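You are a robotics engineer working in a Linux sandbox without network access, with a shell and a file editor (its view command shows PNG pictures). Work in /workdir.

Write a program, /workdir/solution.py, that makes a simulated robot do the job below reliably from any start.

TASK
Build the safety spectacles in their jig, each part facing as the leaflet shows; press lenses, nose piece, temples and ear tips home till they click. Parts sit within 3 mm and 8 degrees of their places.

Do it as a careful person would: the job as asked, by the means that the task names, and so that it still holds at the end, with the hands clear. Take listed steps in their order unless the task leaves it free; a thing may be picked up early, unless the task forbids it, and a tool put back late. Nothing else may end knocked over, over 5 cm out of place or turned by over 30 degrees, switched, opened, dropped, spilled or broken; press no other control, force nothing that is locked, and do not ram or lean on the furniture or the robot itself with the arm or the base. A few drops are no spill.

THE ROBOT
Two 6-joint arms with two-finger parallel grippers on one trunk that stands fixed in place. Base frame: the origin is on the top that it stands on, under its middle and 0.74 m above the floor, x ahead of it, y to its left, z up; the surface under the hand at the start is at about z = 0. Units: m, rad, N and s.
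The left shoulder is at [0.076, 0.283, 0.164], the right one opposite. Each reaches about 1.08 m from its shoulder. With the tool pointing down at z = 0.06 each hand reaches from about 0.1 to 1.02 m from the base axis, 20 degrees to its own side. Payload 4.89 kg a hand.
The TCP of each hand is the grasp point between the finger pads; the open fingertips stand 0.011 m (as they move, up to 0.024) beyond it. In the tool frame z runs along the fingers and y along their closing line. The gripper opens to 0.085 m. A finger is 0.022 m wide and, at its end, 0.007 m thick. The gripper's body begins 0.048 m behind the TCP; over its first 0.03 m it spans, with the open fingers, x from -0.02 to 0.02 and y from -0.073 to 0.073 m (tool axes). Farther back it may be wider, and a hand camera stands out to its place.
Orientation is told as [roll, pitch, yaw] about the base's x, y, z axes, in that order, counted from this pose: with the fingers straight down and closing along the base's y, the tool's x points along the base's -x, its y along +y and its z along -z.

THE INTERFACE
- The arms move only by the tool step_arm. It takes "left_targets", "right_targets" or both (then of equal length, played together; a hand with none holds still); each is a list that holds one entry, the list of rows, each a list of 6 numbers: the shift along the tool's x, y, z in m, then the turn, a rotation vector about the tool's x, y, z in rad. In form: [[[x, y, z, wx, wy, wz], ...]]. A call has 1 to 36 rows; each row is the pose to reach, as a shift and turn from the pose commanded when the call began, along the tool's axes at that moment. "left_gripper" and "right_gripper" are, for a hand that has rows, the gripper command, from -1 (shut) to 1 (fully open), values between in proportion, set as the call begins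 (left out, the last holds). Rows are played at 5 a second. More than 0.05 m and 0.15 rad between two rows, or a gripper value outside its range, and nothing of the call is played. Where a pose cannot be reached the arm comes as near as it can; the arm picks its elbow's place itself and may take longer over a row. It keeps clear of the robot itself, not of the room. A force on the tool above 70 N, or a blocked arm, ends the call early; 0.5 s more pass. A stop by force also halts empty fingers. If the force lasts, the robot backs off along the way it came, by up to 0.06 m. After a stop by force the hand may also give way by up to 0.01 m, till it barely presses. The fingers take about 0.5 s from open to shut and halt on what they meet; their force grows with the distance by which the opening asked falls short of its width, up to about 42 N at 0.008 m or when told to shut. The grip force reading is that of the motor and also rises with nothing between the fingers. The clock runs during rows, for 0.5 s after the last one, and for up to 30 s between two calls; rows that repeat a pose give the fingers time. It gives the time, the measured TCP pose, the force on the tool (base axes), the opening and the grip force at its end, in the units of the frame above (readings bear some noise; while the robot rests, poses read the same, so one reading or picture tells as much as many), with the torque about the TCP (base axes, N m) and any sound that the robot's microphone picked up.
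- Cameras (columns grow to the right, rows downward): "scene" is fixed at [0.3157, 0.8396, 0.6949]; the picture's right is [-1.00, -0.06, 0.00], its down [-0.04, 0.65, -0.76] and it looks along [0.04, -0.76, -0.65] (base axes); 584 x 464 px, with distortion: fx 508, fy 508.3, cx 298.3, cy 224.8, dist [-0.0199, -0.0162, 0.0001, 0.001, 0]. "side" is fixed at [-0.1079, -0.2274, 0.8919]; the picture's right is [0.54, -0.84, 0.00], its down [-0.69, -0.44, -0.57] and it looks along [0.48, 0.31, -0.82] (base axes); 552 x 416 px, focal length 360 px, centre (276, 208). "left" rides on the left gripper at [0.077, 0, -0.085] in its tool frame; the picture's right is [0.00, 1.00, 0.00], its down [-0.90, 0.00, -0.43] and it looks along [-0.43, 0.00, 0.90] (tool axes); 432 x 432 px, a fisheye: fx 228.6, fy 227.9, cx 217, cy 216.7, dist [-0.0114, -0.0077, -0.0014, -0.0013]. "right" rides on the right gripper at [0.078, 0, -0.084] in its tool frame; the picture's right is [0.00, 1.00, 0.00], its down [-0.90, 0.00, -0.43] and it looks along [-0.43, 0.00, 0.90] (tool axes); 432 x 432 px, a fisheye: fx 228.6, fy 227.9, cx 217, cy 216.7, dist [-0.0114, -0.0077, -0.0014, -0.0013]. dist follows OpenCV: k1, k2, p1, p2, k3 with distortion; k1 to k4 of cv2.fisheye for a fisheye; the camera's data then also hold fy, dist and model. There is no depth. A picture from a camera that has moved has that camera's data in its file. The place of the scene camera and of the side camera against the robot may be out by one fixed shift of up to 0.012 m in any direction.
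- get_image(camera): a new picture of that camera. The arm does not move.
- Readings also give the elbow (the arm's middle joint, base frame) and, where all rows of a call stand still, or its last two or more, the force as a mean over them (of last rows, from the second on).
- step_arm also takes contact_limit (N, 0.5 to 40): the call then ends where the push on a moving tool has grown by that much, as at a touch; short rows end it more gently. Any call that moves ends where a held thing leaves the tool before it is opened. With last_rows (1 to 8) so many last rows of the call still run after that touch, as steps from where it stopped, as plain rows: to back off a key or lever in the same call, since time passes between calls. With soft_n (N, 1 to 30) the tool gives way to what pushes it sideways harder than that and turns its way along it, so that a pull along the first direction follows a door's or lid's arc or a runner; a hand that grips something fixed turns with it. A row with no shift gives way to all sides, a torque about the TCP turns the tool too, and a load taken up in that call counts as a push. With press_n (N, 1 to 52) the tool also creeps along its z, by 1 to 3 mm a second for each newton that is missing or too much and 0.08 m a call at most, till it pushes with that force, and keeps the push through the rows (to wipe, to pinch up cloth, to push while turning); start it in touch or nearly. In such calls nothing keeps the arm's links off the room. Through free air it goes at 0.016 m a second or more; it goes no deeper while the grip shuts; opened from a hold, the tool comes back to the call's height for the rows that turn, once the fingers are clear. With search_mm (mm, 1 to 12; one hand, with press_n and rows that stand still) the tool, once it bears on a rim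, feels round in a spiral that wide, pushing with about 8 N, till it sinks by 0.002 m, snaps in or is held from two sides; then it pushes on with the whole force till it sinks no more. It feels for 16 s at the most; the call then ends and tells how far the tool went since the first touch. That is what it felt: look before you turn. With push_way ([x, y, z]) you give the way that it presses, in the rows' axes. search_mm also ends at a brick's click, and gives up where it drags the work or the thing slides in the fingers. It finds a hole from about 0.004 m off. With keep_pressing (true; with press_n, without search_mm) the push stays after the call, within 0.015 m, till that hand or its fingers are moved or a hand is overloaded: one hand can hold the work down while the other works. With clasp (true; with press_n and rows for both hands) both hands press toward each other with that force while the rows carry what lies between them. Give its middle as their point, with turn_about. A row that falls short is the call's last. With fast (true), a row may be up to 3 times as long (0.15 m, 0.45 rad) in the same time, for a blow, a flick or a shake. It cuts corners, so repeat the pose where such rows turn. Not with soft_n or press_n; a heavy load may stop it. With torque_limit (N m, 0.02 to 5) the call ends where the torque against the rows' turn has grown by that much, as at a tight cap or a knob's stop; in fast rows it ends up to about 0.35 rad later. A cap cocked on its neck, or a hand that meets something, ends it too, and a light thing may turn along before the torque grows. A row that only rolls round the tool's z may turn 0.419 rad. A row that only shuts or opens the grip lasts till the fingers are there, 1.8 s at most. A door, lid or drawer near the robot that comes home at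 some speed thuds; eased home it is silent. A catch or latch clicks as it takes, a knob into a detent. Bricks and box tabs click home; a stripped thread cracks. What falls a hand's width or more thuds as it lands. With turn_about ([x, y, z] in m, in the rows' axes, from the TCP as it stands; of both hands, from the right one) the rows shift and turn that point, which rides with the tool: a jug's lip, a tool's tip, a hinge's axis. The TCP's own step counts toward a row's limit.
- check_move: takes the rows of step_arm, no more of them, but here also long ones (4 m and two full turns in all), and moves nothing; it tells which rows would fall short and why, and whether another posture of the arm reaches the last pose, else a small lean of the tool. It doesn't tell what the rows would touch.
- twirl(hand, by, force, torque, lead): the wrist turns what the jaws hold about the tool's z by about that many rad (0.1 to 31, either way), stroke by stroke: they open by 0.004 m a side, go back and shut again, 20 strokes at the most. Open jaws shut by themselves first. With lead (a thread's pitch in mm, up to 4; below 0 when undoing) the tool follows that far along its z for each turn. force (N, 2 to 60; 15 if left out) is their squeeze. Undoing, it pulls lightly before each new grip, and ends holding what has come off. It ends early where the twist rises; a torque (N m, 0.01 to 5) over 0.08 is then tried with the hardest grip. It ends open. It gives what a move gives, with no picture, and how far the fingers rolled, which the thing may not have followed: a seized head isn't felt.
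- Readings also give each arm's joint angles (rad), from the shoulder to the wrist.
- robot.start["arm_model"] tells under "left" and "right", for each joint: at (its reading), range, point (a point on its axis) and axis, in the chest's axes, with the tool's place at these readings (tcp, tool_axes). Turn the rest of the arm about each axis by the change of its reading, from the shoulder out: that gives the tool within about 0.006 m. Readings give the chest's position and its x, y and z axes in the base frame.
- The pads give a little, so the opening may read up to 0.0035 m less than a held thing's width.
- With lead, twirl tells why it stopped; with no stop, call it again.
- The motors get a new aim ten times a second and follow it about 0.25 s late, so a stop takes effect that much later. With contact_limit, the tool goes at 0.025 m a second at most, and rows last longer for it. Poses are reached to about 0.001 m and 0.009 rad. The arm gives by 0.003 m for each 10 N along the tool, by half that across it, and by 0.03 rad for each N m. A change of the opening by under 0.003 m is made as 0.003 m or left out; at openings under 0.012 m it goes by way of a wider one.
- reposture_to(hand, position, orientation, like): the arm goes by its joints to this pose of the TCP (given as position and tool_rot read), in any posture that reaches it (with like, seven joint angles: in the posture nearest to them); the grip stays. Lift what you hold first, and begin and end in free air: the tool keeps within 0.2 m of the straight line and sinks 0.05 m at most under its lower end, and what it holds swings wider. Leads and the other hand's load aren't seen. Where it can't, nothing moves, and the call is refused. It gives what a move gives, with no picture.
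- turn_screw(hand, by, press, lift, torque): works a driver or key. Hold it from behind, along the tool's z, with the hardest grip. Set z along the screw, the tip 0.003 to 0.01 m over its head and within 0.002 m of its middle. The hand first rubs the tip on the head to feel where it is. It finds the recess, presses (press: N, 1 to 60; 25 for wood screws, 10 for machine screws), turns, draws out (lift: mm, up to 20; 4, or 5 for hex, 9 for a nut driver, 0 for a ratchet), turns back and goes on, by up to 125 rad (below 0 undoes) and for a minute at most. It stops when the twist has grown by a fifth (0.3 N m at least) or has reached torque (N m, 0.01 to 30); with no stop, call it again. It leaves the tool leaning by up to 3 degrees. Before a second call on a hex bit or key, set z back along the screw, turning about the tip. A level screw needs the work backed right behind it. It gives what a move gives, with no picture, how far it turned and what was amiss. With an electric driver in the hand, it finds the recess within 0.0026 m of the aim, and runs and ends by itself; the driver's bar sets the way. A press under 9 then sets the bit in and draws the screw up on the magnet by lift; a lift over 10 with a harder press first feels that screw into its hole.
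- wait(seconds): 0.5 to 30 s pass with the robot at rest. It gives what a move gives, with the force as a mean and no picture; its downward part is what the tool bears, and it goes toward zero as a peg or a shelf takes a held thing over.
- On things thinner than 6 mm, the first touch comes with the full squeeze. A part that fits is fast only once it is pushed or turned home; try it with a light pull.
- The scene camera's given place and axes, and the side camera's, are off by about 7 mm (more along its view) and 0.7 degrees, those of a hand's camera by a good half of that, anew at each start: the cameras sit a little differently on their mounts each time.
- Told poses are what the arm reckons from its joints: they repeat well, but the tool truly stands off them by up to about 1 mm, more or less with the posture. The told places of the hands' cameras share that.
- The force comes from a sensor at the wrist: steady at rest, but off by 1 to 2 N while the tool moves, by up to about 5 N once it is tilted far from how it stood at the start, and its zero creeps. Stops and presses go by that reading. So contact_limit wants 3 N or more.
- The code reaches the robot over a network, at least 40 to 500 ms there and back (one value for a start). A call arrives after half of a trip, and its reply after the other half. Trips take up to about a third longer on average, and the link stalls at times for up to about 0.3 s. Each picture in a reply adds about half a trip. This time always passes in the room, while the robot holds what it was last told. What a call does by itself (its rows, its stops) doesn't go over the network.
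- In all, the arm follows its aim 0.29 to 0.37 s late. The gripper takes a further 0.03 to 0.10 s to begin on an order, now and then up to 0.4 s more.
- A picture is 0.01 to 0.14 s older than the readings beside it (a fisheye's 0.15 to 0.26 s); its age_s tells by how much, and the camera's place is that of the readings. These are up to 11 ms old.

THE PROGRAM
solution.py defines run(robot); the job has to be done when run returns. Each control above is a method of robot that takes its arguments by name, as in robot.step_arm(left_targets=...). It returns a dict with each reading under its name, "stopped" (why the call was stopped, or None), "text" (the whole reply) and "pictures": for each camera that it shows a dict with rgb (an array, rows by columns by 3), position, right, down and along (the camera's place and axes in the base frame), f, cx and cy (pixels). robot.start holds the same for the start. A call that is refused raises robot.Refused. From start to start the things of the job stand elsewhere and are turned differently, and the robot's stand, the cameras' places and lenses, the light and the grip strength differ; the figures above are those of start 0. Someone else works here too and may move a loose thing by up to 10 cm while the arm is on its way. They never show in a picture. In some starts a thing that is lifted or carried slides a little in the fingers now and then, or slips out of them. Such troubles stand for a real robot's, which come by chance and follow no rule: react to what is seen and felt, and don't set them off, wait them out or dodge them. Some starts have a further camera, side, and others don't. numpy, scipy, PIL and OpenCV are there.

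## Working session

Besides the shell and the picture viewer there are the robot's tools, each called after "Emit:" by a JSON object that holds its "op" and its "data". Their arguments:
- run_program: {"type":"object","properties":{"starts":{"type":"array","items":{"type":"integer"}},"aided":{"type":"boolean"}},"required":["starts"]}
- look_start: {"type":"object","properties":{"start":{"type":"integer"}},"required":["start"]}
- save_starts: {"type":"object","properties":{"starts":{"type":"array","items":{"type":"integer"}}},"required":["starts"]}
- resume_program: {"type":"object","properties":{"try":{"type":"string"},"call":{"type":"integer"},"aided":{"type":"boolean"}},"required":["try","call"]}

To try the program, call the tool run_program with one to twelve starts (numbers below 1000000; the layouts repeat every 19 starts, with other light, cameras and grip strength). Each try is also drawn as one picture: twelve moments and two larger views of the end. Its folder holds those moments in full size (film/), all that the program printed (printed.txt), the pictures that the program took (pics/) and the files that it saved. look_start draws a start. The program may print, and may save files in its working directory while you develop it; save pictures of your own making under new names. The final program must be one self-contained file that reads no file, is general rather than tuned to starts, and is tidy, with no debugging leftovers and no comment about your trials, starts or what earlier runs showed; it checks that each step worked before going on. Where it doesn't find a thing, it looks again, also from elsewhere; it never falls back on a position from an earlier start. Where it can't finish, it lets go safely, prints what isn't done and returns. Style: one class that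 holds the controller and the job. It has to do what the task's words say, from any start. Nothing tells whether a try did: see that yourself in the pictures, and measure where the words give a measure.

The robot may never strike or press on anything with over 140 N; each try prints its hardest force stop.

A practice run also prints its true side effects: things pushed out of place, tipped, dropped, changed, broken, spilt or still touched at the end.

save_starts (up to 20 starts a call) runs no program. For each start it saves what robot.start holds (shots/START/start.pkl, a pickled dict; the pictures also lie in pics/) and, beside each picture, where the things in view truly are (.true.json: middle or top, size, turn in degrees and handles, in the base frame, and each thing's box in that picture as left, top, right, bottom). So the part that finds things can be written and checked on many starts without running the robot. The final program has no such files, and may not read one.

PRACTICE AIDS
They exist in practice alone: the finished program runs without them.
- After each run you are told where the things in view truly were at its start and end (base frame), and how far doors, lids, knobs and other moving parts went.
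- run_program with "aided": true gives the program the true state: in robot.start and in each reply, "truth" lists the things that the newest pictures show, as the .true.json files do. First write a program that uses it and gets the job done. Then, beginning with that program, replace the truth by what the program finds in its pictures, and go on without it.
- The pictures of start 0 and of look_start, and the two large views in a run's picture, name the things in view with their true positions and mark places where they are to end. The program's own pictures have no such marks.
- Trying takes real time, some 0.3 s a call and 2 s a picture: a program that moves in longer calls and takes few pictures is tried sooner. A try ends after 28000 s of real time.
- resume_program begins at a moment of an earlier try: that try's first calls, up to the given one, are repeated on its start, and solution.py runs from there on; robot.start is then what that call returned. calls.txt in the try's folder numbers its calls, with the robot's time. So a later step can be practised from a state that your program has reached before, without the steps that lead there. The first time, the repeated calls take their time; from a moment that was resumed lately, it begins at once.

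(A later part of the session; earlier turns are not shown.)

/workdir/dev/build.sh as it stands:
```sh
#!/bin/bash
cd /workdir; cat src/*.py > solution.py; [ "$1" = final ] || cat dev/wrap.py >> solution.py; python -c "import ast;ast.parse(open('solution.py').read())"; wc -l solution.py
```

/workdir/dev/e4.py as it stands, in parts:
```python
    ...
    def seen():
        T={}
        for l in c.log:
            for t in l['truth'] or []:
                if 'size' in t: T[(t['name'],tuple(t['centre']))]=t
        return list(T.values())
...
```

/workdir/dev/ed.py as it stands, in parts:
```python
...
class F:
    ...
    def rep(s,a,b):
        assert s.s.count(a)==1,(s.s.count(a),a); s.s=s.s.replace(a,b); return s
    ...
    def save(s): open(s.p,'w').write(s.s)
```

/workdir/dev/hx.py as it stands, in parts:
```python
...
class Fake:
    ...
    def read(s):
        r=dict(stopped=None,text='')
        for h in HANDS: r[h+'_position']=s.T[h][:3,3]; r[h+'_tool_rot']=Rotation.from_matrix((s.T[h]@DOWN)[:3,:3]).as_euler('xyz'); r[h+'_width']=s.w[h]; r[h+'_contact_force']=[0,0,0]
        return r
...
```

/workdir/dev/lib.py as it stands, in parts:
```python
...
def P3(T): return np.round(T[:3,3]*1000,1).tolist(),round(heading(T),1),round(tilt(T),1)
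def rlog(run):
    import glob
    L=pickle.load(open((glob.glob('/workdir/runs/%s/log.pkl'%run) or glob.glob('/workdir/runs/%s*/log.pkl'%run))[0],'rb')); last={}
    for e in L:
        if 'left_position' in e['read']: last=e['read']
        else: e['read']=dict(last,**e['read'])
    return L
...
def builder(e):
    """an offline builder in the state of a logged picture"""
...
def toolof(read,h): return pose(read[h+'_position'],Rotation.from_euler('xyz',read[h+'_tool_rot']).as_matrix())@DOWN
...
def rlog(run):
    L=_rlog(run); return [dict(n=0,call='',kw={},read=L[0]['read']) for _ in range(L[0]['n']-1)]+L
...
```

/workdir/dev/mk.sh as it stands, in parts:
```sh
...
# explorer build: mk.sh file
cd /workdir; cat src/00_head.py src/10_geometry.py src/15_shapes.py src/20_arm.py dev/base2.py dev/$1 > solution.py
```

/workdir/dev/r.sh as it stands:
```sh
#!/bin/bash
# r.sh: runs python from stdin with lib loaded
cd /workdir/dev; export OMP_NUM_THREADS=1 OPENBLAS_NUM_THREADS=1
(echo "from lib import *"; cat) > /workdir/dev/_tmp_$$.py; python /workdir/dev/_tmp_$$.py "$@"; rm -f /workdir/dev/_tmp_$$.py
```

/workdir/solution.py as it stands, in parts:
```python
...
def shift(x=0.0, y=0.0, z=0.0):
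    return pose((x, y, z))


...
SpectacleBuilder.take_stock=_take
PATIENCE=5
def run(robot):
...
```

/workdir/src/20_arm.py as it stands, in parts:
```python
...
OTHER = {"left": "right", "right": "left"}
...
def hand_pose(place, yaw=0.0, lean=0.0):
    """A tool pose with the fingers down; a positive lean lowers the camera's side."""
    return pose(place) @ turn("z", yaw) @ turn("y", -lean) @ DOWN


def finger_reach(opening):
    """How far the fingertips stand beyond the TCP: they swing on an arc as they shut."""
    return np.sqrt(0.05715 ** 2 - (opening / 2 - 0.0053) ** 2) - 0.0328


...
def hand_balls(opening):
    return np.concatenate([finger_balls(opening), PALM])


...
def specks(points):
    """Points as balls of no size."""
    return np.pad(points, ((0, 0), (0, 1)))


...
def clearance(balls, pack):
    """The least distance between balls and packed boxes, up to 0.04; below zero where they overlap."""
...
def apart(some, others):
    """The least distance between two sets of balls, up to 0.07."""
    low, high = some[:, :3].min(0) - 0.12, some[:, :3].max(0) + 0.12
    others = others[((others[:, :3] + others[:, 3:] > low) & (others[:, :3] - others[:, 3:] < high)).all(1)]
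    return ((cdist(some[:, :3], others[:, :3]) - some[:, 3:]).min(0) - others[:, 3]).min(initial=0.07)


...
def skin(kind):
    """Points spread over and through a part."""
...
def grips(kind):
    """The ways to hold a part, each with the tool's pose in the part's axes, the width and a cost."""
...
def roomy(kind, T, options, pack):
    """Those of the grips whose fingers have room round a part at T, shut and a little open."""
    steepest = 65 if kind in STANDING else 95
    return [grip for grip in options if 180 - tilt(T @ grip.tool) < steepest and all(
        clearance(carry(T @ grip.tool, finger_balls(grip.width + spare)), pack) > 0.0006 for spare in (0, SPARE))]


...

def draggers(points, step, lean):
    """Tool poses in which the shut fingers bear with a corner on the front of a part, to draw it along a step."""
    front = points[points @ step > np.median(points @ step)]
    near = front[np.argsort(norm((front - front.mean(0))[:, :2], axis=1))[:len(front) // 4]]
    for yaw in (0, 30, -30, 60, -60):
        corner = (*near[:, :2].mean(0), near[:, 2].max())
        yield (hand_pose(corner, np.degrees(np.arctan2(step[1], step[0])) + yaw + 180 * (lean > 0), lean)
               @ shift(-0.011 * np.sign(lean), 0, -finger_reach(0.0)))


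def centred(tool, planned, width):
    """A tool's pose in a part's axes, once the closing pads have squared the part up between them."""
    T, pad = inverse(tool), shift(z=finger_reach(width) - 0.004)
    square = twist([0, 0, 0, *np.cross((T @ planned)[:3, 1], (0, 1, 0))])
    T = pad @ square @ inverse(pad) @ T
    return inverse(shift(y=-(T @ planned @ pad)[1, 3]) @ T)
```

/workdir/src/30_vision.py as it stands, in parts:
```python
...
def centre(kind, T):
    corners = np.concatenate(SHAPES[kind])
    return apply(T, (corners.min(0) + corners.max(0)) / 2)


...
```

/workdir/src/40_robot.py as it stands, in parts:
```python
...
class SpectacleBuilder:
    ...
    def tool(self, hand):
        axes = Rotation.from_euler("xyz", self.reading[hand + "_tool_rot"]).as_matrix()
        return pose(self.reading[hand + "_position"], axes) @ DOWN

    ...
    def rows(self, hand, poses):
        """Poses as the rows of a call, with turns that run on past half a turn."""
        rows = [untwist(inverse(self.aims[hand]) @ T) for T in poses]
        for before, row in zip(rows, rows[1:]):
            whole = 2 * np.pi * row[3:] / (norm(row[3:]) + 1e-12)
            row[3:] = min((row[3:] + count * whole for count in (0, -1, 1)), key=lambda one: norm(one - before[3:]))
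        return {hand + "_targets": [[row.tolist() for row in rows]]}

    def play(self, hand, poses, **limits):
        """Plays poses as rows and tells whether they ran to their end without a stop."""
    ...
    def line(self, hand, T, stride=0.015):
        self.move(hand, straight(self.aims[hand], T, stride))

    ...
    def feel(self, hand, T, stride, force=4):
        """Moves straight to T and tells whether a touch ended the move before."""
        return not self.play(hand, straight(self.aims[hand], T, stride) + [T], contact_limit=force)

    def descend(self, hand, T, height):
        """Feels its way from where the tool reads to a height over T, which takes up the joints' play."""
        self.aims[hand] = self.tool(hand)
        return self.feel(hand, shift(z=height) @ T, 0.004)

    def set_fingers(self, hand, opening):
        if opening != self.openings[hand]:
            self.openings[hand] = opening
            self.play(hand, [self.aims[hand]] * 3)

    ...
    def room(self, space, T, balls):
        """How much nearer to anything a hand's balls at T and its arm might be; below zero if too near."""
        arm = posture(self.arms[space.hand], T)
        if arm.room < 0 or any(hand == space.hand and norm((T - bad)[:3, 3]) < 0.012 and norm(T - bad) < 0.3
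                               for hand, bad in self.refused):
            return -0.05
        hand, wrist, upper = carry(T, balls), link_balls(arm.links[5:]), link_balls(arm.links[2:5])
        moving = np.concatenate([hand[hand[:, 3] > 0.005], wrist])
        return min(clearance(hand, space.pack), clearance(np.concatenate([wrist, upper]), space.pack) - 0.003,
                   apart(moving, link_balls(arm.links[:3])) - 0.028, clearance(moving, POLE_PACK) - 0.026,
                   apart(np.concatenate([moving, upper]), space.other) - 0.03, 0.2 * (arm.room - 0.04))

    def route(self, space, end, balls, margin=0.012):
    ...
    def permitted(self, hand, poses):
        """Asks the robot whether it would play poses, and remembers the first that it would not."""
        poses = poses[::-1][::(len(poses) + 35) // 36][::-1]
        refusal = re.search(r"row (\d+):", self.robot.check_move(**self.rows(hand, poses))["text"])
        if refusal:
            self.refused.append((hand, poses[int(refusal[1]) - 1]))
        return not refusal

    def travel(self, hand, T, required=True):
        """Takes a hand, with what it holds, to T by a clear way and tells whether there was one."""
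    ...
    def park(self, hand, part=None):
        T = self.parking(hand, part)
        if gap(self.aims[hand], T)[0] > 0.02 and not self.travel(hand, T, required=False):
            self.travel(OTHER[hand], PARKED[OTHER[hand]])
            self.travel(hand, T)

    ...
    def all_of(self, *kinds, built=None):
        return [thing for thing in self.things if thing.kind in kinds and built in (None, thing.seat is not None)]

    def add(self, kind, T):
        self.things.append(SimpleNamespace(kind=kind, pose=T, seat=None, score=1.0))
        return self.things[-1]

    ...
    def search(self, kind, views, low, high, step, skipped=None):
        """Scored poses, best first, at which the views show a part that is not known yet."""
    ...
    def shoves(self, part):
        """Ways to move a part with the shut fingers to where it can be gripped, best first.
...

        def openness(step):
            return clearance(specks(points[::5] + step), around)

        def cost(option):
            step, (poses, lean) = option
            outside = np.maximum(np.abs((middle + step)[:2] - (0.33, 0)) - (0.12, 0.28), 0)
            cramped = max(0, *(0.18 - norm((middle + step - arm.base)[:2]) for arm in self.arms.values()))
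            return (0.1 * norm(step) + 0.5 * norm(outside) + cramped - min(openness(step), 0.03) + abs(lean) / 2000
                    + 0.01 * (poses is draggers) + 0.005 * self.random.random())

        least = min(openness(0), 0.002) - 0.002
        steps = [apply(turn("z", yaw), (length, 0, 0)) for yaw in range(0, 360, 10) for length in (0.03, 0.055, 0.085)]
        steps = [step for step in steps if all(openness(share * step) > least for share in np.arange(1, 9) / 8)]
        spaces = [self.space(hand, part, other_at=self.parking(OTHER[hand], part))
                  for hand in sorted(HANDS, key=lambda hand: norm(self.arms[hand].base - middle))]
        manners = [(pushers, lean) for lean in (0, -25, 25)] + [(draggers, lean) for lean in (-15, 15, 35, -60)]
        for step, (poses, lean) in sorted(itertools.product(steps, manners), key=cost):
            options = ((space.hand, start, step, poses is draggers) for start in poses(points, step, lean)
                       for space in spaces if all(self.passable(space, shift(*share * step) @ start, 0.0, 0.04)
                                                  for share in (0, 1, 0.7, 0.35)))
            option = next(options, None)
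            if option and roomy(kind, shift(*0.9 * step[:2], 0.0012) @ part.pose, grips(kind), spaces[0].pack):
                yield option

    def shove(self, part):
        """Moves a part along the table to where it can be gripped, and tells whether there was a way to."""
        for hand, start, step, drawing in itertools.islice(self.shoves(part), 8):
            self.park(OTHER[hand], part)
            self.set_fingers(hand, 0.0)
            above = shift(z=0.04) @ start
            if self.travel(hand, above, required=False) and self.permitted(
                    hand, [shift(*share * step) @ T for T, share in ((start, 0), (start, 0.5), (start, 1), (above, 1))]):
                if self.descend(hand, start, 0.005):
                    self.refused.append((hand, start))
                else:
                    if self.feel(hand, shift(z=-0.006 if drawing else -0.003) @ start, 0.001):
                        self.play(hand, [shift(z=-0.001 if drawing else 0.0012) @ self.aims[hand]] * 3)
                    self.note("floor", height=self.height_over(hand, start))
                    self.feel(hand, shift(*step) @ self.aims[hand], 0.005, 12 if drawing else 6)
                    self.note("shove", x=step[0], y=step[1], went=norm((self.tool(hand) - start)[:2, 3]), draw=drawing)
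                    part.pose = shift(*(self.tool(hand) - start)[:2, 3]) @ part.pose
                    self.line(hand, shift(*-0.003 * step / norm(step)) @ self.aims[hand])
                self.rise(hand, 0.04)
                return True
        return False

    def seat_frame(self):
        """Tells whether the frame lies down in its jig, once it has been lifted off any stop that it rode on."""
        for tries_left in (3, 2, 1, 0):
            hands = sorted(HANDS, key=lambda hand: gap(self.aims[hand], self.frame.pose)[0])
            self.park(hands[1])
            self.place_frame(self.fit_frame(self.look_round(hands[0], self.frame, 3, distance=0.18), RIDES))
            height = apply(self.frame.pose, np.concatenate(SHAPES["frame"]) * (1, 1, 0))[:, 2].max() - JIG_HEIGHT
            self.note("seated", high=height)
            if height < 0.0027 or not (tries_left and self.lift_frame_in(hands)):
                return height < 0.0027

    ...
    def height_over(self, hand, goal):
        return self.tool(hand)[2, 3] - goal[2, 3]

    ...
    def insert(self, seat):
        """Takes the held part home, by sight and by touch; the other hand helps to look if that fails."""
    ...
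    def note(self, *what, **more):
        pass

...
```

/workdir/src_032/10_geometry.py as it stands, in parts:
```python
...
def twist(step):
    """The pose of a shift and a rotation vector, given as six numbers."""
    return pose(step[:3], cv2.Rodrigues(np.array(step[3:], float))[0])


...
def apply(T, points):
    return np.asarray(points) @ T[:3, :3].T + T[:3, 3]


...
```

```bash
cd /workdir; python - <<'E'
import sys; sys.path.insert(0,'dev')
from ed import F
F('src/40_robot.py').rep('''        def openness(step):
            return clearance(specks(points[::5] + step), around)
''','''        def from_feet(step):
            return cdist((points[::5] + step)[:, :2], [arm.base[:2] for arm in self.arms.values()]).min() - 0.065

        def openness(step):
            return min(clearance(specks(points[::5] + step), around), from_feet(step))
''').rep('''            cramped = max(0, *(0.18 - norm((middle + step - arm.base)[:2]) for arm in self.arms.values()))
            return (0.1 * norm(step) + 0.5 * norm(outside) + cramped - min(openness(step), 0.03) + abs(lean) / 2000
                    + 0.01 * (poses is draggers) + 0.005 * self.random.random())
''','''            return (0.1 * norm(step) + 0.5 * norm(outside) - min(openness(step), 0.03) - min(from_feet(step), 0.1)
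                    + abs(lean) / 2000 + 0.01 * (poses is draggers) + 0.005 * self.random.random())
''').save()
E
dev/build.sh; cd dev; ./r.sh <<'E'
import time
L=rlog('035_start142')
for n in (582,650):
    e=[x for x in L if 'pic' in x and x['n']==n][0]; b=builder(e)
    part=b.all_of('side shield',built=False)[0]; print(centre(part.kind,part.pose))
    t=time.time()
    for h,T,step,dr in itertools.islice(b.shoves(part),4): print(h,P3(T),np.round(step*1000),dr,round(time.time()-t))
E
STALE=False python resume.py 035_start142 573
```

```text
2108 solution.py
[ 0.11886156 -0.33948497  0.00506822]
left ([122.5, -327.1, 32.3], np.float64(40.0), np.float64(145.0)) [-15.  84.   0.] True 4
left ([123.8, -327.7, 32.4], np.float64(30.0), np.float64(145.0)) [ 0. 85.  0.] True 5
left ([127.3, -328.5, 32.4], np.float64(30.0), np.float64(145.0)) [28. 48.  0.] True 5
left ([130.0, -330.5, 32.4], np.float64(40.0), np.float64(145.0)) [42. 35.  0.] True 6
[ 0.11861372 -0.34488313  0.0032878 ]
left ([121.3, -332.4, 30.4], np.float64(40.0), np.float64(145.0)) [-15.  84.   0.] True 3
left ([128.1, -334.3, 30.7], np.float64(30.0), np.float64(145.0)) [28. 48.  0.] True 4
left ([129.7, -335.7, 30.9], np.float64(40.0), np.float64(145.0)) [42. 35.  0.] True 5
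left ([128.2, -334.3, 30.8], np.float64(50.0), np.float64(145.0)) [35. 42.  0.] True 5
2108 solution.py
[('lens', True), ('lens', True), ('nose piece', True), ('temple', True), ('temple', True), ('side shield', True), ('ear tip', False), ('ear tip', False), ('side shield', False)]
```

Emit:
{"op": "resume_program", "data": {"try": "035_start142", "call": 573, "aided": true}}

```text
start 142: the program ran to its end; ended at 1729 s after 411 calls; force stops 0; side effects: none; picture: runs/036_start142/film.png
truly, at the start (base frame, m): side shield middle [0.383, 0.103, 0.017], turned 71.0 degrees; side shield middle [0.216, -0.307, 0.029], turned 111.0 degrees; nose piece middle [0.375, -0.101, 0.006], turned 78.0 degrees; safety lens middle [0.334, 0.267, 0.025], turned -86.0 degrees; safety frame temple middle [0.182, -0.225, 0.066], turned -52.0 degrees; ear tip middle [0.251, -0.323, 0.034], turned -52.0 degrees; safety lens middle [0.34, 0.177, 0.025], turned -86.0 degrees; safety frame temple middle [0.238, -0.181, 0.066], turned -52.0 degrees; ear tip middle [0.308, -0.279, 0.034], turned -52.0 degrees; leaflet middle [0.596, 0.0, 0.133], turned -88.0 degrees; sealed poly bag box middle [0.68, -0.52, 0.035], turned -93.0 degrees; safety frame front middle [0.3, 0.0, 0.03], turned -90.0 degrees; lens rest middle [0.307, 0.22, 0.011], turned -86.0 degrees
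truly, at the end (base frame, m): side shield middle [0.297, 0.066, 0.051], turned -89.0 degrees; side shield middle [0.12, -0.34, 0.005], turned -104.0 degrees; nose piece middle [0.301, 0.0, 0.035], turned -89.0 degrees; safety lens middle [0.3, 0.033, 0.031], turned -89.0 degrees; safety frame temple middle [0.308, 0.067, 0.088], turned -89.0 degrees; ear tip middle [0.251, -0.322, 0.034], turned -51.0 degrees; safety lens middle [0.3, -0.033, 0.031], turned -89.0 degrees; safety frame temple middle [0.31, -0.066, 0.088], turned -89.0 degrees; ear tip middle [0.307, -0.277, 0.034], turned -51.0 degrees; sealed screw box middle [0.67, 0.524, 0.105], turned -86.0 degrees; steel test ball middle [0.32, 0.39, 0.012], turned -76.0 degrees; odds tin middle [0.32, 0.39, 0.009], turned -76.0 degrees
truly, parts that move: safety frame bench lamp switch turns from 0 (shut) to 20 (open) degrees: 20 at the start, 20 to 20 on the way, 20 at the end
no grip takes the side shield to its seat
no grip takes the side shield to its seat
no grip takes the side shield to its seat
the side shield is not where it was seen
no grip takes the side shield to its seat
not done: side shield, ear tip, ear tip, frame flat in its jig
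END built 6 calls 984 sim 1728 real 1370 cpu 778
```

```bash
cd /workdir; grep -v stock runs/036_start142/notes.txt | cut -c1-170 | head -40; cd dev; ./r.sh <<'E'
L=rlog('035_start142')
for n in (530,531,540,563,582,590,591,592,593,594,595,650):
    e=L[n-1]; print(n,e['call'],[(x['centre'],x['yaw'],x['tilt']) for x in e['read'].get('truth') or [] if x['name']=='side shield' and x['centre'][1]<-.1],P3(toolof(e['read'],'left')),np.round(toolof(e['read'],'left')[:3,2],2))
print(ARMS['right'].base, ARMS['left'].base)
E
```

```text
   ? 588 left hand would fall short: row 32 (row 32: the arm would meet the robot's body; short by 0.019 m and 0.0 rad; no clear posture reaches the last pose from here)
   ? 589 left hand would fall short: row 19 (row 19: the arm would meet the robot's body; short by 0.019 m and 0.0 rad; no clear posture reaches the last pose from here)
   ? 590 left hand would fall short: row 28 (row 28: the arm would meet the robot's body; short by 0.018 m and 0.07 rad; no clear posture reaches the last pose from here)
   ? 591 left hand would fall short: row 31 (row 31: the arm would meet the robot's body; short by 0.018 m and 0.07 rad; no clear posture reaches the last pose from here)
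   ? 592 left hand would fall short: row 19 (row 19: the arm would meet the robot's body; short by 0.019 m and 0.0 rad; no clear posture reaches the last pose from here)
   ? 593 left hand would fall short: row 35 (row 35: the arm would meet the robot's body; short by 0.019 m and 0.0 rad; no clear posture reaches the last pose from here)
   ? 594 left hand would fall short: row 23 (row 23: the arm would meet the robot's body; short by 0.015 m and 0.035 rad; no clear posture reaches the last pose from here
   ? 595 left hand would fall short: row 27 (row 27: the arm would meet the robot's body; short by 0.015 m and 0.0 rad; no clear posture reaches the last pose from here)
   ? 596 left hand would fall short: row 32 (row 32: the arm would meet the robot's body; short by 0.015 m and 0.0 rad; no clear posture reaches the last pose from here)
   ? 597 left hand would fall short: row 33 (row 33: the arm would meet the robot's body; short by 0.015 m and 0.0 rad; no clear posture reaches the last pose from here)
   ? 598 left hand would fall short: row 36 (row 36: the arm would meet the robot's body; short by 0.015 m and 0.0 rad; no clear posture reaches the last pose from here)
   ? 599 left hand would fall short: row 19 (row 19: the arm would meet the robot's body; short by 0.015 m and 0.0 rad; no clear posture reaches the last pose from here)
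   ? 601 right hand would fall short: row 27 (row 27: the arm would meet the robot's body; short by 0.026 m and 0.0 rad; no clear posture reaches the last pose from here)
   ? 602 right hand would fall short: row 25 (row 25: the arm would meet the robot's body; short by 0.016 m and 0.0 rad; no clear posture reaches the last pose from here)
   ? 603 right hand would fall short: row 28 (row 28: the arm would meet the robot's body; short by 0.016 m and 0.0 rad; no clear posture reaches the last pose from here)
   ? 604 right hand would fall short: row 30 (row 30: the arm would meet the robot's body; short by 0.016 m and 0.0 rad; no clear posture reaches the last pose from here)
   ? 605 right hand would fall short: row 34 (row 34: the arm would meet the robot's body; short by 0.016 m and 0.0 rad; no clear posture reaches the last pose from here)
   ? 606 right hand would fall short: row 34 (row 34: the arm would meet the robot's body; short by 0.016 m and 0.0 rad; no clear posture reaches the last pose from here)
   ? 607 left hand would fall short: row 24 (row 24: the arm would meet the robot's body; short by 0.024 m and 0.07 rad; no clear posture reaches the last pose from here)
   ? 608 left hand would fall short: row 28 (row 28: the arm would meet the robot's body; short by 0.022 m and 0.0 rad; no clear posture reaches the last pose from here)
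   ? 609 left hand would fall short: row 30 (row 30: the arm would meet the robot's body; short by 0.022 m and 0.0 rad; no clear posture reaches the last pose from here)
   ? 610 left hand would fall short: row 36 (row 36: the arm would meet the robot's body; short by 0.022 m and 0.0 rad; no clear posture reaches the last pose from here)
   ? 611 left hand would fall short: row 36 (row 36: the arm would meet the robot's body; short by 0.022 m and 0.0 rad; no clear posture reaches the last pose from here)
   ? 612 left hand would fall short: row 21 (row 21: the arm would meet the robot's body; short by 0.022 m and 0.0 rad; no clear posture reaches the last pose from here)
   ? 613 right hand would fall short: row 23 (row 23: the arm would meet the robot's body; short by 0.019 m and 0.0 rad; no clear posture reaches the last pose from here)
   ? 614 right hand would fall short: row 17 (row 17: the arm would meet the robot's body; short by 0.03 m and 0.052 rad; no clear posture reaches the last pose from here
   ? 615 right hand would fall short: row 24 (row 24: the arm would meet the robot's body; short by 0.03 m and 0.052 rad; no clear posture reaches the last pose from here
   ? 616 right hand would fall short: row 16 (row 16: the arm would meet the robot's body; short by 0.007 m and 0.0 rad; no clear posture reaches the last pose from here)
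   ? 617 right hand would fall short: row 25 (row 25: the arm would meet the robot's body; short by 0.03 m and 0.052 rad; no clear posture reaches the last pose from here
   ? 618 right hand would fall short: row 28 (row 28: the arm would meet the robot's body; short by 0.03 m and 0.052 rad; no clear posture reaches the last pose from here
   ? 619 right hand would fall short: row 20 (row 20: the arm would meet the robot's body; short by 0.024 m and 0.087 rad; no clear posture reaches the last pose from her
   ? 620 right hand would fall short: row 25 (row 25: the arm would meet the robot's body; short by 0.02 m and 0.0 rad; no clear posture reaches the last pose from here)
   ? 621 right hand would fall short: row 34 (row 34: the arm would meet the robot's body; short by 0.02 m and 0.0 rad; no clear posture reaches the last pose from here)
   ? 622 right hand would fall short: row 30 (row 30: the arm would meet the robot's body; short by 0.02 m and 0.0 rad; no clear posture reaches the last pose from here)
   ? 623 right hand would fall short: row 29 (row 29: the arm would meet the robot's body; short by 0.02 m and 0.0 rad; no clear posture reaches the last pose from here)
   ? 624 right hand would fall short: row 31 (row 31: the arm would meet the robot's body; short by 0.02 m and 0.0 rad; no clear posture reaches the last pose from here)
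  624 trouble #### no grip takes the side shield to its seat 
  667 frame sup 0.81 n 1364 moved [0.8, 0.5, -0.2, 3.9, 1.8, -0.1]  
  667 seated high 0.3 
   ? 685 left hand would fall short: row 28 (row 28: the arm would meet the robot's body; short by 0.018 m and 0.052 rad; no clear posture reaches the last pose from here
530 step_arm [([0.12, -0.34, 0.005], -104.0, 90)] ([470.4, 399.6, 420.0], np.float64(179.8), np.float64(179.7)) [-0. -0. -1.]
531 check_move [([0.12, -0.34, 0.005], -104.0, 90)] ([470.4, 399.6, 420.0], np.float64(179.8), np.float64(179.7)) [-0. -0. -1.]
540 check_move [([0.12, -0.34, 0.005], -104.0, 90)] ([268.9, 100.1, 300.9], np.float64(159.8), np.float64(174.7)) [-0.09  0.03 -1.  ]
563 get_image [([0.12, -0.34, 0.005], -104.0, 90)] ([470.4, 399.4, 420.3], np.float64(179.7), np.float64(179.9)) [-0. -0. -1.]
582 get_image [([0.12, -0.34, 0.005], -104.0, 90)] ([470.3, 399.5, 420.3], np.float64(179.7), np.float64(179.9)) [-0. -0. -1.]
590 step_arm [([0.12, -0.34, 0.005], -104.0, 90)] ([154.0, -307.3, 33.0], np.float64(39.9), np.float64(154.8)) [-0.33 -0.27 -0.9 ]
591 step_arm [([0.12, -0.34, 0.005], -104.0, 90)] ([154.0, -307.4, 26.8], np.float64(39.9), np.float64(154.8)) [-0.33 -0.27 -0.9 ]
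592 step_arm [([0.12, -0.34, 0.005], -104.0, 90)] ([154.1, -307.5, 27.8], np.float64(39.9), np.float64(154.8)) [-0.33 -0.27 -0.9 ]
593 step_arm [([0.12, -0.346, 0.004], -95.0, 91)] ([131.3, -325.6, 28.1], np.float64(39.9), np.float64(154.9)) [-0.33 -0.27 -0.91]
594 step_arm [([0.12, -0.346, 0.004], -101.0, 90)] ([133.3, -324.7, 28.2], np.float64(39.9), np.float64(154.8)) [-0.33 -0.27 -0.9 ]
595 step_arm [([0.12, -0.346, 0.004], -101.0, 90)] ([133.4, -324.6, 41.8], np.float64(39.9), np.float64(154.8)) [-0.33 -0.27 -0.9 ]
650 get_image [([0.12, -0.346, 0.004], -101.0, 90)] ([469.2, 399.8, 420.8], np.float64(-179.9), np.float64(179.7)) [ 0. -0. -1.]
[ 0.06  -0.42   0.164] [0.06  0.42  0.164]
```

```bash
cd /workdir/dev; ./r.sh <<'E'
L=rlog('036_start142'); seen=set()
for e in L:
    if e['call']=='check_move' and 'short by' in e['read']['text']:
        h=list(e['kw'])[0][:-8]; rows=e['kw'][h+'_targets'][0]; m=re.search(r'row (\d+):.*?short by ([\d.]+) m and ([\d.]+)',e['read']['text']); k=int(m[1])-1
        A=toolof(e['read'],h); T=A@twist(rows[k]); P=A@twist(rows[max(k-1,0)])
        def d(T):
            v=T[:3,3]-ARMS['right'].base*[1,1,0]; u=v*[1,1,0]/norm(v[:2]); return 'r%d z%d zr%.2f zz%.2f xr%.2f'%(norm(v[:2])*1000,v[2]*1000,T[:3,2]@u,T[2,2],T[:3,0]@u)
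        s='%s %s | prev %s | short %s %s'%(h[0],d(T),d(P),m[2],m[3])
        key=(h,d(T)[:9],m[2])
        if key not in seen: seen.add(key); print(s)
E
```

```text
l r110 z71 zr-0.52 zz-0.82 xr0.74 | prev r148 z91 zr-0.51 zz-0.82 xr0.72 | short 0.019 0.0
l r110 z71 zr-0.52 zz-0.82 xr0.74 | prev r136 z80 zr-0.56 zz-0.81 xr0.75 | short 0.018 0.07
l r113 z72 zr-0.57 zz-0.82 xr0.82 | prev r153 z90 zr-0.56 zz-0.83 xr0.83 | short 0.015 0.035
r r120 z66 zr-0.75 zz-0.50 xr-0.44 | prev r120 z109 zr-0.75 zz-0.50 xr-0.44 | short 0.026 0.0
r r120 z66 zr-0.75 zz-0.50 xr-0.44 | prev r134 z103 zr-0.74 zz-0.50 xr-0.43 | short 0.016 0.0
l r106 z77 zr-0.57 zz-0.82 xr0.82 | prev r138 z90 zr-0.55 zz-0.84 xr0.83 | short 0.024 0.07
l r106 z77 zr-0.57 zz-0.82 xr0.82 | prev r134 z106 zr-0.57 zz-0.82 xr0.82 | short 0.022 0.0
r r124 z67 zr-0.86 zz-0.50 xr-0.50 | prev r124 z111 zr-0.86 zz-0.50 xr-0.50 | short 0.019 0.0
r r124 z67 zr-0.86 zz-0.50 xr-0.50 | prev r126 z80 zr-0.85 zz-0.52 xr-0.51 | short 0.03 0.052
r r124 z67 zr-0.86 zz-0.50 xr-0.50 | prev r153 z85 zr-0.86 zz-0.50 xr-0.50 | short 0.007 0.0
r r108 z69 zr-0.68 zz-0.50 xr-0.40 | prev r123 z96 zr-0.62 zz-0.55 xr-0.47 | short 0.024 0.087
r r108 z69 zr-0.68 zz-0.50 xr-0.40 | prev r144 z96 zr-0.66 zz-0.50 xr-0.39 | short 0.02 0.0
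l r109 z74 zr-0.56 zz-0.82 xr0.79 | prev r138 z83 zr-0.53 zz-0.83 xr0.81 | short 0.018 0.052
l r109 z74 zr-0.56 zz-0.82 xr0.79 | prev r144 z96 zr-0.54 zz-0.82 xr0.76 | short 0.02 0.0
l r107 z79 zr-0.57 zz-0.82 xr0.81 | prev r128 z108 zr-0.49 zz-0.83 xr0.81 | short 0.024 0.07
l r106 z80 zr-0.56 zz-0.82 xr0.80 | prev r145 z98 zr-0.54 zz-0.83 xr0.80 | short 0.023 0.052
l r106 z80 zr-0.56 zz-0.82 xr0.80 | prev r146 z96 zr-0.57 zz-0.82 xr0.81 | short 0.022 0.017
r r120 z66 zr-0.74 zz-0.50 xr-0.43 | prev r143 z90 zr-0.69 zz-0.50 xr-0.40 | short 0.013 0.0
r r118 z68 zr-0.53 zz-0.50 xr-0.31 | prev r132 z85 zr-0.51 zz-0.54 xr-0.41 | short 0.01 0.052
r r118 z68 zr-0.53 zz-0.50 xr-0.31 | prev r143 z96 zr-0.50 zz-0.51 xr-0.25 | short 0.008 0.017
r r118 z68 zr-0.53 zz-0.50 xr-0.31 | prev r144 z100 zr-0.48 zz-0.50 xr-0.29 | short 0.009 0.0
r r124 z68 zr-0.86 zz-0.50 xr-0.50 | prev r124 z112 zr-0.86 zz-0.50 xr-0.50 | short 0.018 0.0
r r124 z68 zr-0.86 zz-0.50 xr-0.50 | prev r157 z79 zr-0.86 zz-0.50 xr-0.50 | short 0.008 0.0
l r110 z74 zr-0.52 zz-0.82 xr0.74 | prev r149 z95 zr-0.49 zz-0.83 xr0.79 | short 0.018 0.052
l r110 z74 zr-0.52 zz-0.82 xr0.74 | prev r127 z71 zr-0.45 zz-0.82 xr0.64 | short 0.022 0.0
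l r112 z76 zr-0.58 zz-0.82 xr0.82 | prev r145 z91 zr-0.55 zz-0.84 xr0.84 | short 0.015 0.035
l r112 z76 zr-0.58 zz-0.82 xr0.82 | prev r125 z104 zr-0.61 zz-0.79 xr0.79 | short 0.021 0.07
l r105 z80 zr-0.58 zz-0.82 xr0.82 | prev r140 z94 zr-0.55 zz-0.83 xr0.83 | short 0.023 0.07
l r105 z80 zr-0.58 zz-0.82 xr0.82 | prev r188 z103 zr-0.55 zz-0.84 xr0.83 | short 0.022 0.035
r r119 z68 zr-0.75 zz-0.50 xr-0.44 | prev r119 z111 zr-0.75 zz-0.50 xr-0.44 | short 0.026 0.0
r r119 z68 zr-0.75 zz-0.50 xr-0.44 | prev r130 z98 zr-0.70 zz-0.50 xr-0.40 | short 0.018 0.0
r r119 z68 zr-0.75 zz-0.50 xr-0.44 | prev r146 z74 zr-0.71 zz-0.50 xr-0.41 | short 0.01 0.0
r r117 z69 zr-0.55 zz-0.50 xr-0.32 | prev r124 z86 zr-0.52 zz-0.53 xr-0.40 | short 0.012 0.052
r r117 z69 zr-0.55 zz-0.50 xr-0.32 | prev r137 z91 zr-0.44 zz-0.50 xr-0.25 | short 0.01 0.0
r r117 z69 zr-0.55 zz-0.50 xr-0.32 | prev r145 z91 zr-0.58 zz-0.50 xr-0.33 | short 0.008 0.0
r r123 z69 zr-0.86 zz-0.50 xr-0.50 | prev r123 z113 zr-0.86 zz-0.50 xr-0.50 | short 0.018 0.0
r r123 z69 zr-0.86 zz-0.50 xr-0.50 | prev r159 z95 zr-0.86 zz-0.50 xr-0.50 | short 0.008 0.0
r r119 z82 zr-0.77 zz-0.54 xr-0.61 | prev r128 z86 zr-0.75 zz-0.57 xr-0.65 | short 0.009 0.122
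r r102 z73 zr-0.80 zz-0.48 xr-0.50 | prev r136 z99 zr-0.79 zz-0.48 xr-0.50 | short 0.03 0.0
l r111 z73 zr-0.52 zz-0.82 xr0.75 | prev r144 z86 zr-0.50 zz-0.83 xr0.79 | short 0.016 0.052
l r111 z73 zr-0.52 zz-0.82 xr0.75 | prev r141 z94 zr-0.58 zz-0.79 xr0.67 | short 0.02 0.07
l r111 z73 zr-0.52 zz-0.82 xr0.75 | prev r151 z93 zr-0.53 zz-0.81 xr0.77 | short 0.018 0.017
l r113 z74 zr-0.57 zz-0.82 xr0.82 | prev r147 z90 zr-0.55 zz-0.83 xr0.84 | short 0.015 0.035
l r107 z78 zr-0.57 zz-0.82 xr0.82 | prev r137 z92 zr-0.56 zz-0.83 xr0.82 | short 0.023 0.07
l r107 z78 zr-0.57 zz-0.82 xr0.82 | prev r142 z71 zr-0.57 zz-0.82 xr0.81 | short 0.022 0.0
r r120 z67 zr-0.75 zz-0.50 xr-0.44 | prev r119 z111 zr-0.75 zz-0.50 xr-0.44 | short 0.026 0.0
r r120 z67 zr-0.75 zz-0.50 xr-0.44 | prev r138 z93 zr-0.67 zz-0.50 xr-0.39 | short 0.015 0.0
l r107 z78 zr-0.55 zz-0.82 xr0.79 | prev r133 z88 zr-0.52 zz-0.83 xr0.80 | short 0.024 0.07
l r107 z78 zr-0.55 zz-0.82 xr0.79 | prev r130 z101 zr-0.56 zz-0.81 xr0.76 | short 0.026 0.07
r r124 z68 zr-0.86 zz-0.50 xr-0.50 | prev r148 z99 zr-0.86 zz-0.50 xr-0.50 | short 0.01 0.0
r r108 z70 zr-0.69 zz-0.50 xr-0.40 | prev r121 z91 zr-0.64 zz-0.53 xr-0.47 | short 0.023 0.087
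r r108 z70 zr-0.69 zz-0.50 xr-0.40 | prev r139 z94 zr-0.65 zz-0.50 xr-0.38 | short 0.02 0.0
r r108 z70 zr-0.69 zz-0.50 xr-0.40 | prev r137 z78 zr-0.55 zz-0.52 xr-0.31 | short 0.021 0.052
```

```bash
cd /workdir; python - <<'E'
import sys; sys.path.insert(0,'dev')
from ed import F
s=open('src/20_arm.py').read()
a=s.index('def draggers('); b=s.index('def centred(')
s=s[:a]+'''def draggers(points, step, lean):
    """Tool poses in which the shut fingers bear with a corner on the front of a part, to draw it along a step."""
    for share, yaw in itertools.product((0.5, 0.8), (0, 30, -30, 60, -60)):
        front = points[points @ step > np.quantile(points @ step, share)]
        near = front[np.argsort(norm((front - front.mean(0))[:, :2], axis=1))[:len(front) // 3]]
        corner, bearing = (*near[:, :2].mean(0), near[:, 2].max()), np.degrees(np.arctan2(step[1], step[0]))
        yield (hand_pose(corner, bearing + yaw + 180 * (lean > 0), lean)
               @ shift(-0.011 * np.sign(lean), 0, -finger_reach(0.0)))


def stroke(start, step):
    """The poses of a tool that comes in along its fingers to start, makes a step and leaves along them."""
    way = [shift(*share * step) @ start for share in (0, 0.35, 0.7, 1)]
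    return [way[0] @ shift(z=-back) for back in (0.04, 0.02)] + way + [way[-1] @ shift(z=-0.04)]


'''+s[b:]
open('src/20_arm.py','w').write(s)
s=open('src/40_robot.py').read()
a=s.index('        manners = [(pushers'); b=s.index('    def seat_frame(self):')
s=s[:a]+'''        manners = [(pushers, lean) for lean in (0, -25, 25)] + [(draggers, lean) for lean in (-15, 15, 35, -60)]
        for step, (poses, lean) in sorted(itertools.product(steps, manners), key=cost):
            options = ((space.hand, start, step, poses is draggers) for start in poses(points, step, lean)
                       for space in spaces
                       if all(self.room(space, T, hand_balls(0.0)) > 0.0004 for T in stroke(start, step)))
            option = next(options, None)
            if option and roomy(kind, shift(*0.9 * step[:2], 0.0012) @ part.pose, grips(kind), spaces[0].pack):
                yield option

    def shove(self, part):
        """Moves a part along the table to where it can be gripped, and tells whether there was a way to."""
        for hand, start, step, drawing in itertools.islice(self.shoves(part), 12):
            self.park(OTHER[hand], part)
            self.set_fingers(hand, 0.0)
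            way = stroke(start, step)
            if self.travel(hand, way[0], required=False) and self.permitted(hand, way):
                if self.descend(hand, start @ shift(z=-0.005), 0.002):
                    self.refused.append((hand, start))
                else:
                    if self.feel(hand, shift(z=-0.004) @ start, 0.001):
                        self.play(hand, [shift(z=-0.001 if drawing else 0.0012) @ self.aims[hand]] * 3)
                    self.note("floor", height=self.height_over(hand, start))
                    self.feel(hand, shift(*step) @ self.aims[hand], 0.005, 12 if drawing else 6)
                    self.note("shove", x=step[0], y=step[1], went=norm((self.tool(hand) - start)[:2, 3]), draw=drawing)
                    part.pose = shift(*(self.tool(hand) - start)[:2, 3]) @ part.pose
                    self.line(hand, shift(*-0.003 * step[:2] / norm(step), 0.002) @ self.aims[hand])
                self.line(hand, self.aims[hand] @ shift(z=-0.04))
                return True
        return False

'''+s[b:]
open('src/40_robot.py','w').write(s)
F('src/40_robot.py').rep('''                   apart(np.concatenate([moving, upper]), space.other) - 0.03, 0.2 * (arm.room - 0.04))
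''','''                   apart(np.concatenate([moving, upper]), space.other) - 0.03, 0.2 * (arm.room - 0.04),
                   *(norm(T[:3, 3] - (*one.base[:2], 0.075)) - 0.128 for one in self.arms.values()))
''').rep("for arm in self.arms.values()]).min() - 0.065","for arm in self.arms.values()]).min() - 0.075").save()
E
dev/build.sh; cd dev; ./r.sh <<'E'
import time
L=rlog('035_start142')
for n in (582,):
    e=[x for x in L if 'pic' in x and x['n']==n][0]; b=builder(e)
    part=b.all_of('side shield',built=False)[0]; print(centre(part.kind,part.pose))
    t=time.time()
    for h,T,step,dr in itertools.islice(b.shoves(part),12): print(h,P3(T),np.round(step*1000),dr,round(time.time()-t),round(1000*norm(T[:3,3]-(.06,-.42,.075))))
E
STALE=False python resume.py 035_start142 573; sed -i 's/^PATIENCE=5/PATIENCE=2/' ../solution.py
```

```text
2114 solution.py
[ 0.11886156 -0.33948497  0.00506822]
right ([119.4, -314.6, 27.9], np.float64(-90.0), np.float64(120.0)) [ 0. 85.  0.] True 10 130
right ([123.5, -318.1, 28.0], np.float64(-80.0), np.float64(120.0)) [42. 35.  0.] True 12 129
right ([126.8, -319.3, 28.0], np.float64(-90.0), np.float64(120.0)) [48. 27.  0.] True 12 130
right ([127.8, -317.0, 28.0], np.float64(-100.0), np.float64(120.0)) [35. 42.  0.] True 13 132
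right ([119.4, -314.6, 27.9], np.float64(-90.0), np.float64(120.0)) [ 0. 55.  0.] True 13 130
right ([120.8, -315.0, 27.9], np.float64(-100.0), np.float64(120.0)) [-29.  80.   0.] True 13 130
right ([123.5, -318.1, 28.0], np.float64(-80.0), np.float64(120.0)) [23. 19.  0.] True 15 129
right ([126.8, -319.3, 28.0], np.float64(-90.0), np.float64(120.0)) [26. 15.  0.] True 15 130
right ([127.8, -317.0, 28.0], np.float64(-100.0), np.float64(120.0)) [19. 23.  0.] True 16 132
right ([119.1, -314.8, 27.9], np.float64(-80.0), np.float64(120.0)) [10. 28.  0.] True 16 130
right ([123.5, -315.3, 27.9], np.float64(-90.0), np.float64(120.0)) [15. 26.  0.] True 16 131
right ([120.8, -315.0, 27.9], np.float64(-100.0), np.float64(120.0)) [-19.  52.   0.] True 17 130
2114 solution.py
[('lens', True), ('lens', True), ('nose piece', True), ('temple', True), ('temple', True), ('side shield', True), ('ear tip', False), ('ear tip', False), ('side shield', False)]
```

Emit:
{"op": "resume_program", "data": {"try": "035_start142", "call": 573, "aided": true}}

```text
start 142: the program ran to its end; ended at 1213 s after 81 calls; force stops 0; side effects: none; picture: runs/037_start142/film.png
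truly, at the start (base frame, m): side shield middle [0.383, 0.103, 0.017], turned 71.0 degrees; side shield middle [0.216, -0.307, 0.029], turned 111.0 degrees; nose piece middle [0.375, -0.101, 0.006], turned 78.0 degrees; safety lens middle [0.334, 0.267, 0.025], turned -86.0 degrees; safety frame temple middle [0.182, -0.225, 0.066], turned -52.0 degrees; ear tip middle [0.251, -0.323, 0.034], turned -52.0 degrees; safety lens middle [0.34, 0.177, 0.025], turned -86.0 degrees; safety frame temple middle [0.238, -0.181, 0.066], turned -52.0 degrees; ear tip middle [0.308, -0.279, 0.034], turned -52.0 degrees; leaflet middle [0.596, 0.0, 0.133], turned -88.0 degrees; sealed poly bag box middle [0.68, -0.52, 0.035], turned -93.0 degrees; safety frame front middle [0.3, 0.0, 0.03], turned -90.0 degrees; lens rest middle [0.307, 0.22, 0.011], turned -86.0 degrees
truly, at the end (base frame, m): side shield middle [0.297, 0.066, 0.051], turned -89.0 degrees; side shield middle [0.12, -0.34, 0.005], turned -104.0 degrees; nose piece middle [0.301, 0.0, 0.035], turned -89.0 degrees; safety lens middle [0.3, 0.033, 0.031], turned -89.0 degrees; safety frame temple middle [0.308, 0.067, 0.088], turned -89.0 degrees; ear tip middle [0.251, -0.322, 0.034], turned -51.0 degrees; safety lens middle [0.3, -0.033, 0.031], turned -89.0 degrees; safety frame temple middle [0.31, -0.066, 0.088], turned -89.0 degrees; ear tip middle [0.307, -0.277, 0.034], turned -51.0 degrees; sealed screw box middle [0.67, 0.524, 0.105], turned -86.0 degrees; steel test ball middle [0.32, 0.39, 0.012], turned -76.0 degrees; odds tin middle [0.32, 0.39, 0.009], turned -76.0 degrees
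the right hand cannot get there
the right hand cannot get there
not done: side shield, ear tip, ear tip, frame flat in its jig
END built 6 calls 654 sim 1213 real 469 cpu 307
```

```bash
cd /workdir; grep -v stock runs/037_start142/notes.txt | cut -c1-200 | head -20; cd dev; ./r.sh <<'E'
L=rlog('037_start142')
for e in L[583:600]:
    T=toolof(e['read'],'right'); v=T[:3,3]-(.06,-.42,0)
    print(e['n'],e['call'],P3(T),round(norm(v[:2])*1000),np.round(e['read']['right_contact_force'],1),[(x['centre'],x['yaw']) for x in e['read'].get('truth') or [] if x['name']=='side shield' and x['centre'][1]<-.1],e['read'].get('stopped'))
E
```

```text
   ! 589 ["right hand out of reach, approached as far as the arm can: row 9 (row 9: the arm would meet the robot's body; short by 0.004 m and 0.0 rad)"]
  589 trouble #### the right hand cannot get there 
  632 frame sup 0.82 n 1350 moved [0.8, 0.7, -0.1, 7.0, 1.3, -0.6]  
  632 seated high 0.5 
   ! 651 ["right hand out of reach, approached as far as the arm can: row 9 (row 9: the arm would meet the robot's body; short by 0.003 m and 0.0 rad)"]
  651 trouble #### the right hand cannot get there 
584 step_arm ([155.3, -276.5, 130.6], np.float64(59.7), np.float64(147.0)) 172 [-0.3 -0.6  0. ] [([0.12, -0.34, 0.005], -104.0)] None
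585 check_move ([155.3, -276.5, 130.6], np.float64(59.7), np.float64(147.0)) 172 [-0.3 -0.6  0. ] [([0.12, -0.34, 0.005], -104.0)] None
586 step_arm ([129.7, -279.3, 130.0], np.float64(-161.1), np.float64(128.4)) 157 [ 0.6 -0.9  0.2] [([0.12, -0.34, 0.005], -104.0)] None
587 step_arm ([119.1, -281.0, 47.6], np.float64(-89.9), np.float64(120.2)) 151 [-0.1 -1.4  0.6] [([0.12, -0.34, 0.005], -104.0)] None
588 check_move ([119.1, -281.0, 47.6], np.float64(-89.9), np.float64(120.2)) 151 [-0.1 -1.4  0.6] [([0.12, -0.34, 0.005], -104.0)] None
589 step_arm ([119.7, -307.7, 34.3], np.float64(-90.4), np.float64(120.2)) 127 [ 0.5 -1.2  0.5] [([0.12, -0.34, 0.005], -104.0)] None
590 check_move ([119.7, -307.7, 34.3], np.float64(-90.4), np.float64(120.2)) 127 [ 0.5 -1.2  0.5] [([0.12, -0.34, 0.005], -104.0)] None
591 step_arm ([445.8, -371.9, 397.8], np.float64(-170.8), np.float64(173.0)) 389 [-0.2  0.  -0.3] [([0.12, -0.34, 0.005], -104.0)] None
592 step_arm ([470.7, -397.3, 419.8], np.float64(-179.7), np.float64(179.5)) 411 [-0.4  0.1 -0.4] [([0.12, -0.34, 0.005], -104.0)] None
593 check_move ([470.7, -397.3, 419.8], np.float64(-179.7), np.float64(179.5)) 411 [-0.4  0.1 -0.4] [([0.12, -0.34, 0.005], -104.0)] None
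594 step_arm ([360.1, -357.8, 299.4], np.float64(179.9), np.float64(164.9)) 306 [-0.5  0.4  0.3] [([0.12, -0.34, 0.005], -104.0)] None
595 step_arm ([360.1, -357.8, 299.4], np.float64(179.9), np.float64(164.9)) 306 [-0.1  0.3  0.3] [([0.12, -0.34, 0.005], -104.0)] None
596 get_image ([360.1, -357.8, 299.4], np.float64(179.9), np.float64(164.9)) 306 [-0.1  0.3  0.3] [([0.12, -0.34, 0.005], -104.0)] None
597 check_move ([360.1, -357.8, 299.4], np.float64(179.9), np.float64(164.9)) 306 [-0.1  0.3  0.3] [([0.12, -0.34, 0.005], -104.0)] None
598 step_arm ([269.0, -98.5, 298.7], np.float64(-160.0), np.float64(174.7)) 383 [ 0.2 -0.4 -0.2] [([0.12, -0.34, 0.005], -104.0)] None
599 get_image ([269.0, -98.5, 298.7], np.float64(-160.0), np.float64(174.7)) 383 [ 0.2 -0.4 -0.2] [([0.12, -0.34, 0.005], -104.0)] None
600 check_move ([269.0, -98.5, 298.7], np.float64(-160.0), np.float64(174.7)) 383 [ 0.2 -0.4 -0.2] [([0.12, -0.34, 0.005], -104.0)] None
```

```bash
cd /workdir; python - <<'E'
import sys; sys.path.insert(0,'dev')
from ed import F
F('src/20_arm.py').rep("itertools.product((0.5, 0.8), (0, 30, -30, 60, -60))","itertools.product((0.5, 0.8, 0.95), (0, 30, -30))").save()
F('src/40_robot.py').rep('''                   *(norm(T[:3, 3] - (*one.base[:2], 0.075)) - 0.128 for one in self.arms.values()))
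''','''                   *(norm((apply(T, (0, 0, 0.024)) - one.base)[:2]) - 0.107 for one in self.arms.values()))
''').save()
E
dev/build.sh; cd dev; ./r.sh <<'E'
import time
L=rlog('035_start142')
for n in (582,):
    e=[x for x in L if 'pic' in x and x['n']==n][0]; b=builder(e)
    part=b.all_of('side shield',built=False)[0]; print(centre(part.kind,part.pose),norm((apply(part.pose,skin(part.kind))-(.06,-.42,0))[:,:2],axis=1).max())
    t=time.time()
    for h,T,step,dr in itertools.islice(b.shoves(part),6): print(h,P3(T),np.round(step*1000),dr,round(time.time()-t),round(1000*norm((apply(T,(0,0,.024))-(.06,-.42,.075))[:2])))
E
```

```text
2114 solution.py
[ 0.11886156 -0.33948497  0.00506822] 0.12322998230323395
right ([126.4, -319.8, 32.4], np.float64(90.0), np.float64(145.0)) [ 0. 85.  0.] True 6 109
right ([130.3, -322.9, 32.4], np.float64(90.0), np.float64(145.0)) [28. 48.  0.] True 7 109
right ([133.0, -323.9, 32.5], np.float64(70.0), np.float64(145.0)) [42. 35.  0.] True 7 108
right ([131.7, -323.4, 32.5], np.float64(80.0), np.float64(145.0)) [35. 42.  0.] True 8 108
right ([132.4, -320.6, 32.4], np.float64(80.0), np.float64(145.0)) [10. 54.  0.] True 8 111
right ([135.9, -321.5, 32.5], np.float64(70.0), np.float64(145.0)) [19. 52.  0.] True 9 111
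```

```bash
cd /workdir/dev; STALE=False python resume.py 035_start142 573; sed -i 's/^PATIENCE=5/PATIENCE=2/' ../solution.py
```

```text
2114 solution.py
[('lens', True), ('lens', True), ('nose piece', True), ('temple', True), ('temple', True), ('side shield', True), ('ear tip', False), ('ear tip', False), ('side shield', False)]
```

Emit:
{"op": "resume_program", "data": {"try": "035_start142", "call": 573, "aided": true}}

```text
start 142: the program ran to its end; ended at 1300 s after 124 calls; force stops 0; side effects: none; picture: runs/038_start142/film.png
truly, at the start (base frame, m): side shield middle [0.383, 0.103, 0.017], turned 71.0 degrees; side shield middle [0.216, -0.307, 0.029], turned 111.0 degrees; nose piece middle [0.375, -0.101, 0.006], turned 78.0 degrees; safety lens middle [0.334, 0.267, 0.025], turned -86.0 degrees; safety frame temple middle [0.182, -0.225, 0.066], turned -52.0 degrees; ear tip middle [0.251, -0.323, 0.034], turned -52.0 degrees; safety lens middle [0.34, 0.177, 0.025], turned -86.0 degrees; safety frame temple middle [0.238, -0.181, 0.066], turned -52.0 degrees; ear tip middle [0.308, -0.279, 0.034], turned -52.0 degrees; leaflet middle [0.596, 0.0, 0.133], turned -88.0 degrees; sealed poly bag box middle [0.68, -0.52, 0.035], turned -93.0 degrees; safety frame front middle [0.3, 0.0, 0.03], turned -90.0 degrees; lens rest middle [0.307, 0.22, 0.011], turned -86.0 degrees
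truly, at the end (base frame, m): side shield middle [0.297, 0.066, 0.051], turned -89.0 degrees; side shield middle [0.12, -0.34, 0.004], turned -110.0 degrees; nose piece middle [0.301, 0.0, 0.035], turned -89.0 degrees; safety lens middle [0.3, 0.033, 0.031], turned -89.0 degrees; safety frame temple middle [0.308, 0.067, 0.088], turned -89.0 degrees; ear tip middle [0.251, -0.322, 0.034], turned -51.0 degrees; safety lens middle [0.3, -0.033, 0.031], turned -89.0 degrees; safety frame temple middle [0.31, -0.066, 0.088], turned -89.0 degrees; ear tip middle [0.307, -0.277, 0.034], turned -51.0 degrees; sealed screw box middle [0.67, 0.524, 0.105], turned -86.0 degrees; steel test ball middle [0.32, 0.39, 0.012], turned -76.0 degrees; odds tin middle [0.32, 0.39, 0.009], turned -76.0 degrees
the side shield is not where it was seen
the side shield is not where it was seen
not done: side shield, ear tip, ear tip, frame flat in its jig
END built 6 calls 697 sim 1300 real 594 cpu 352
```

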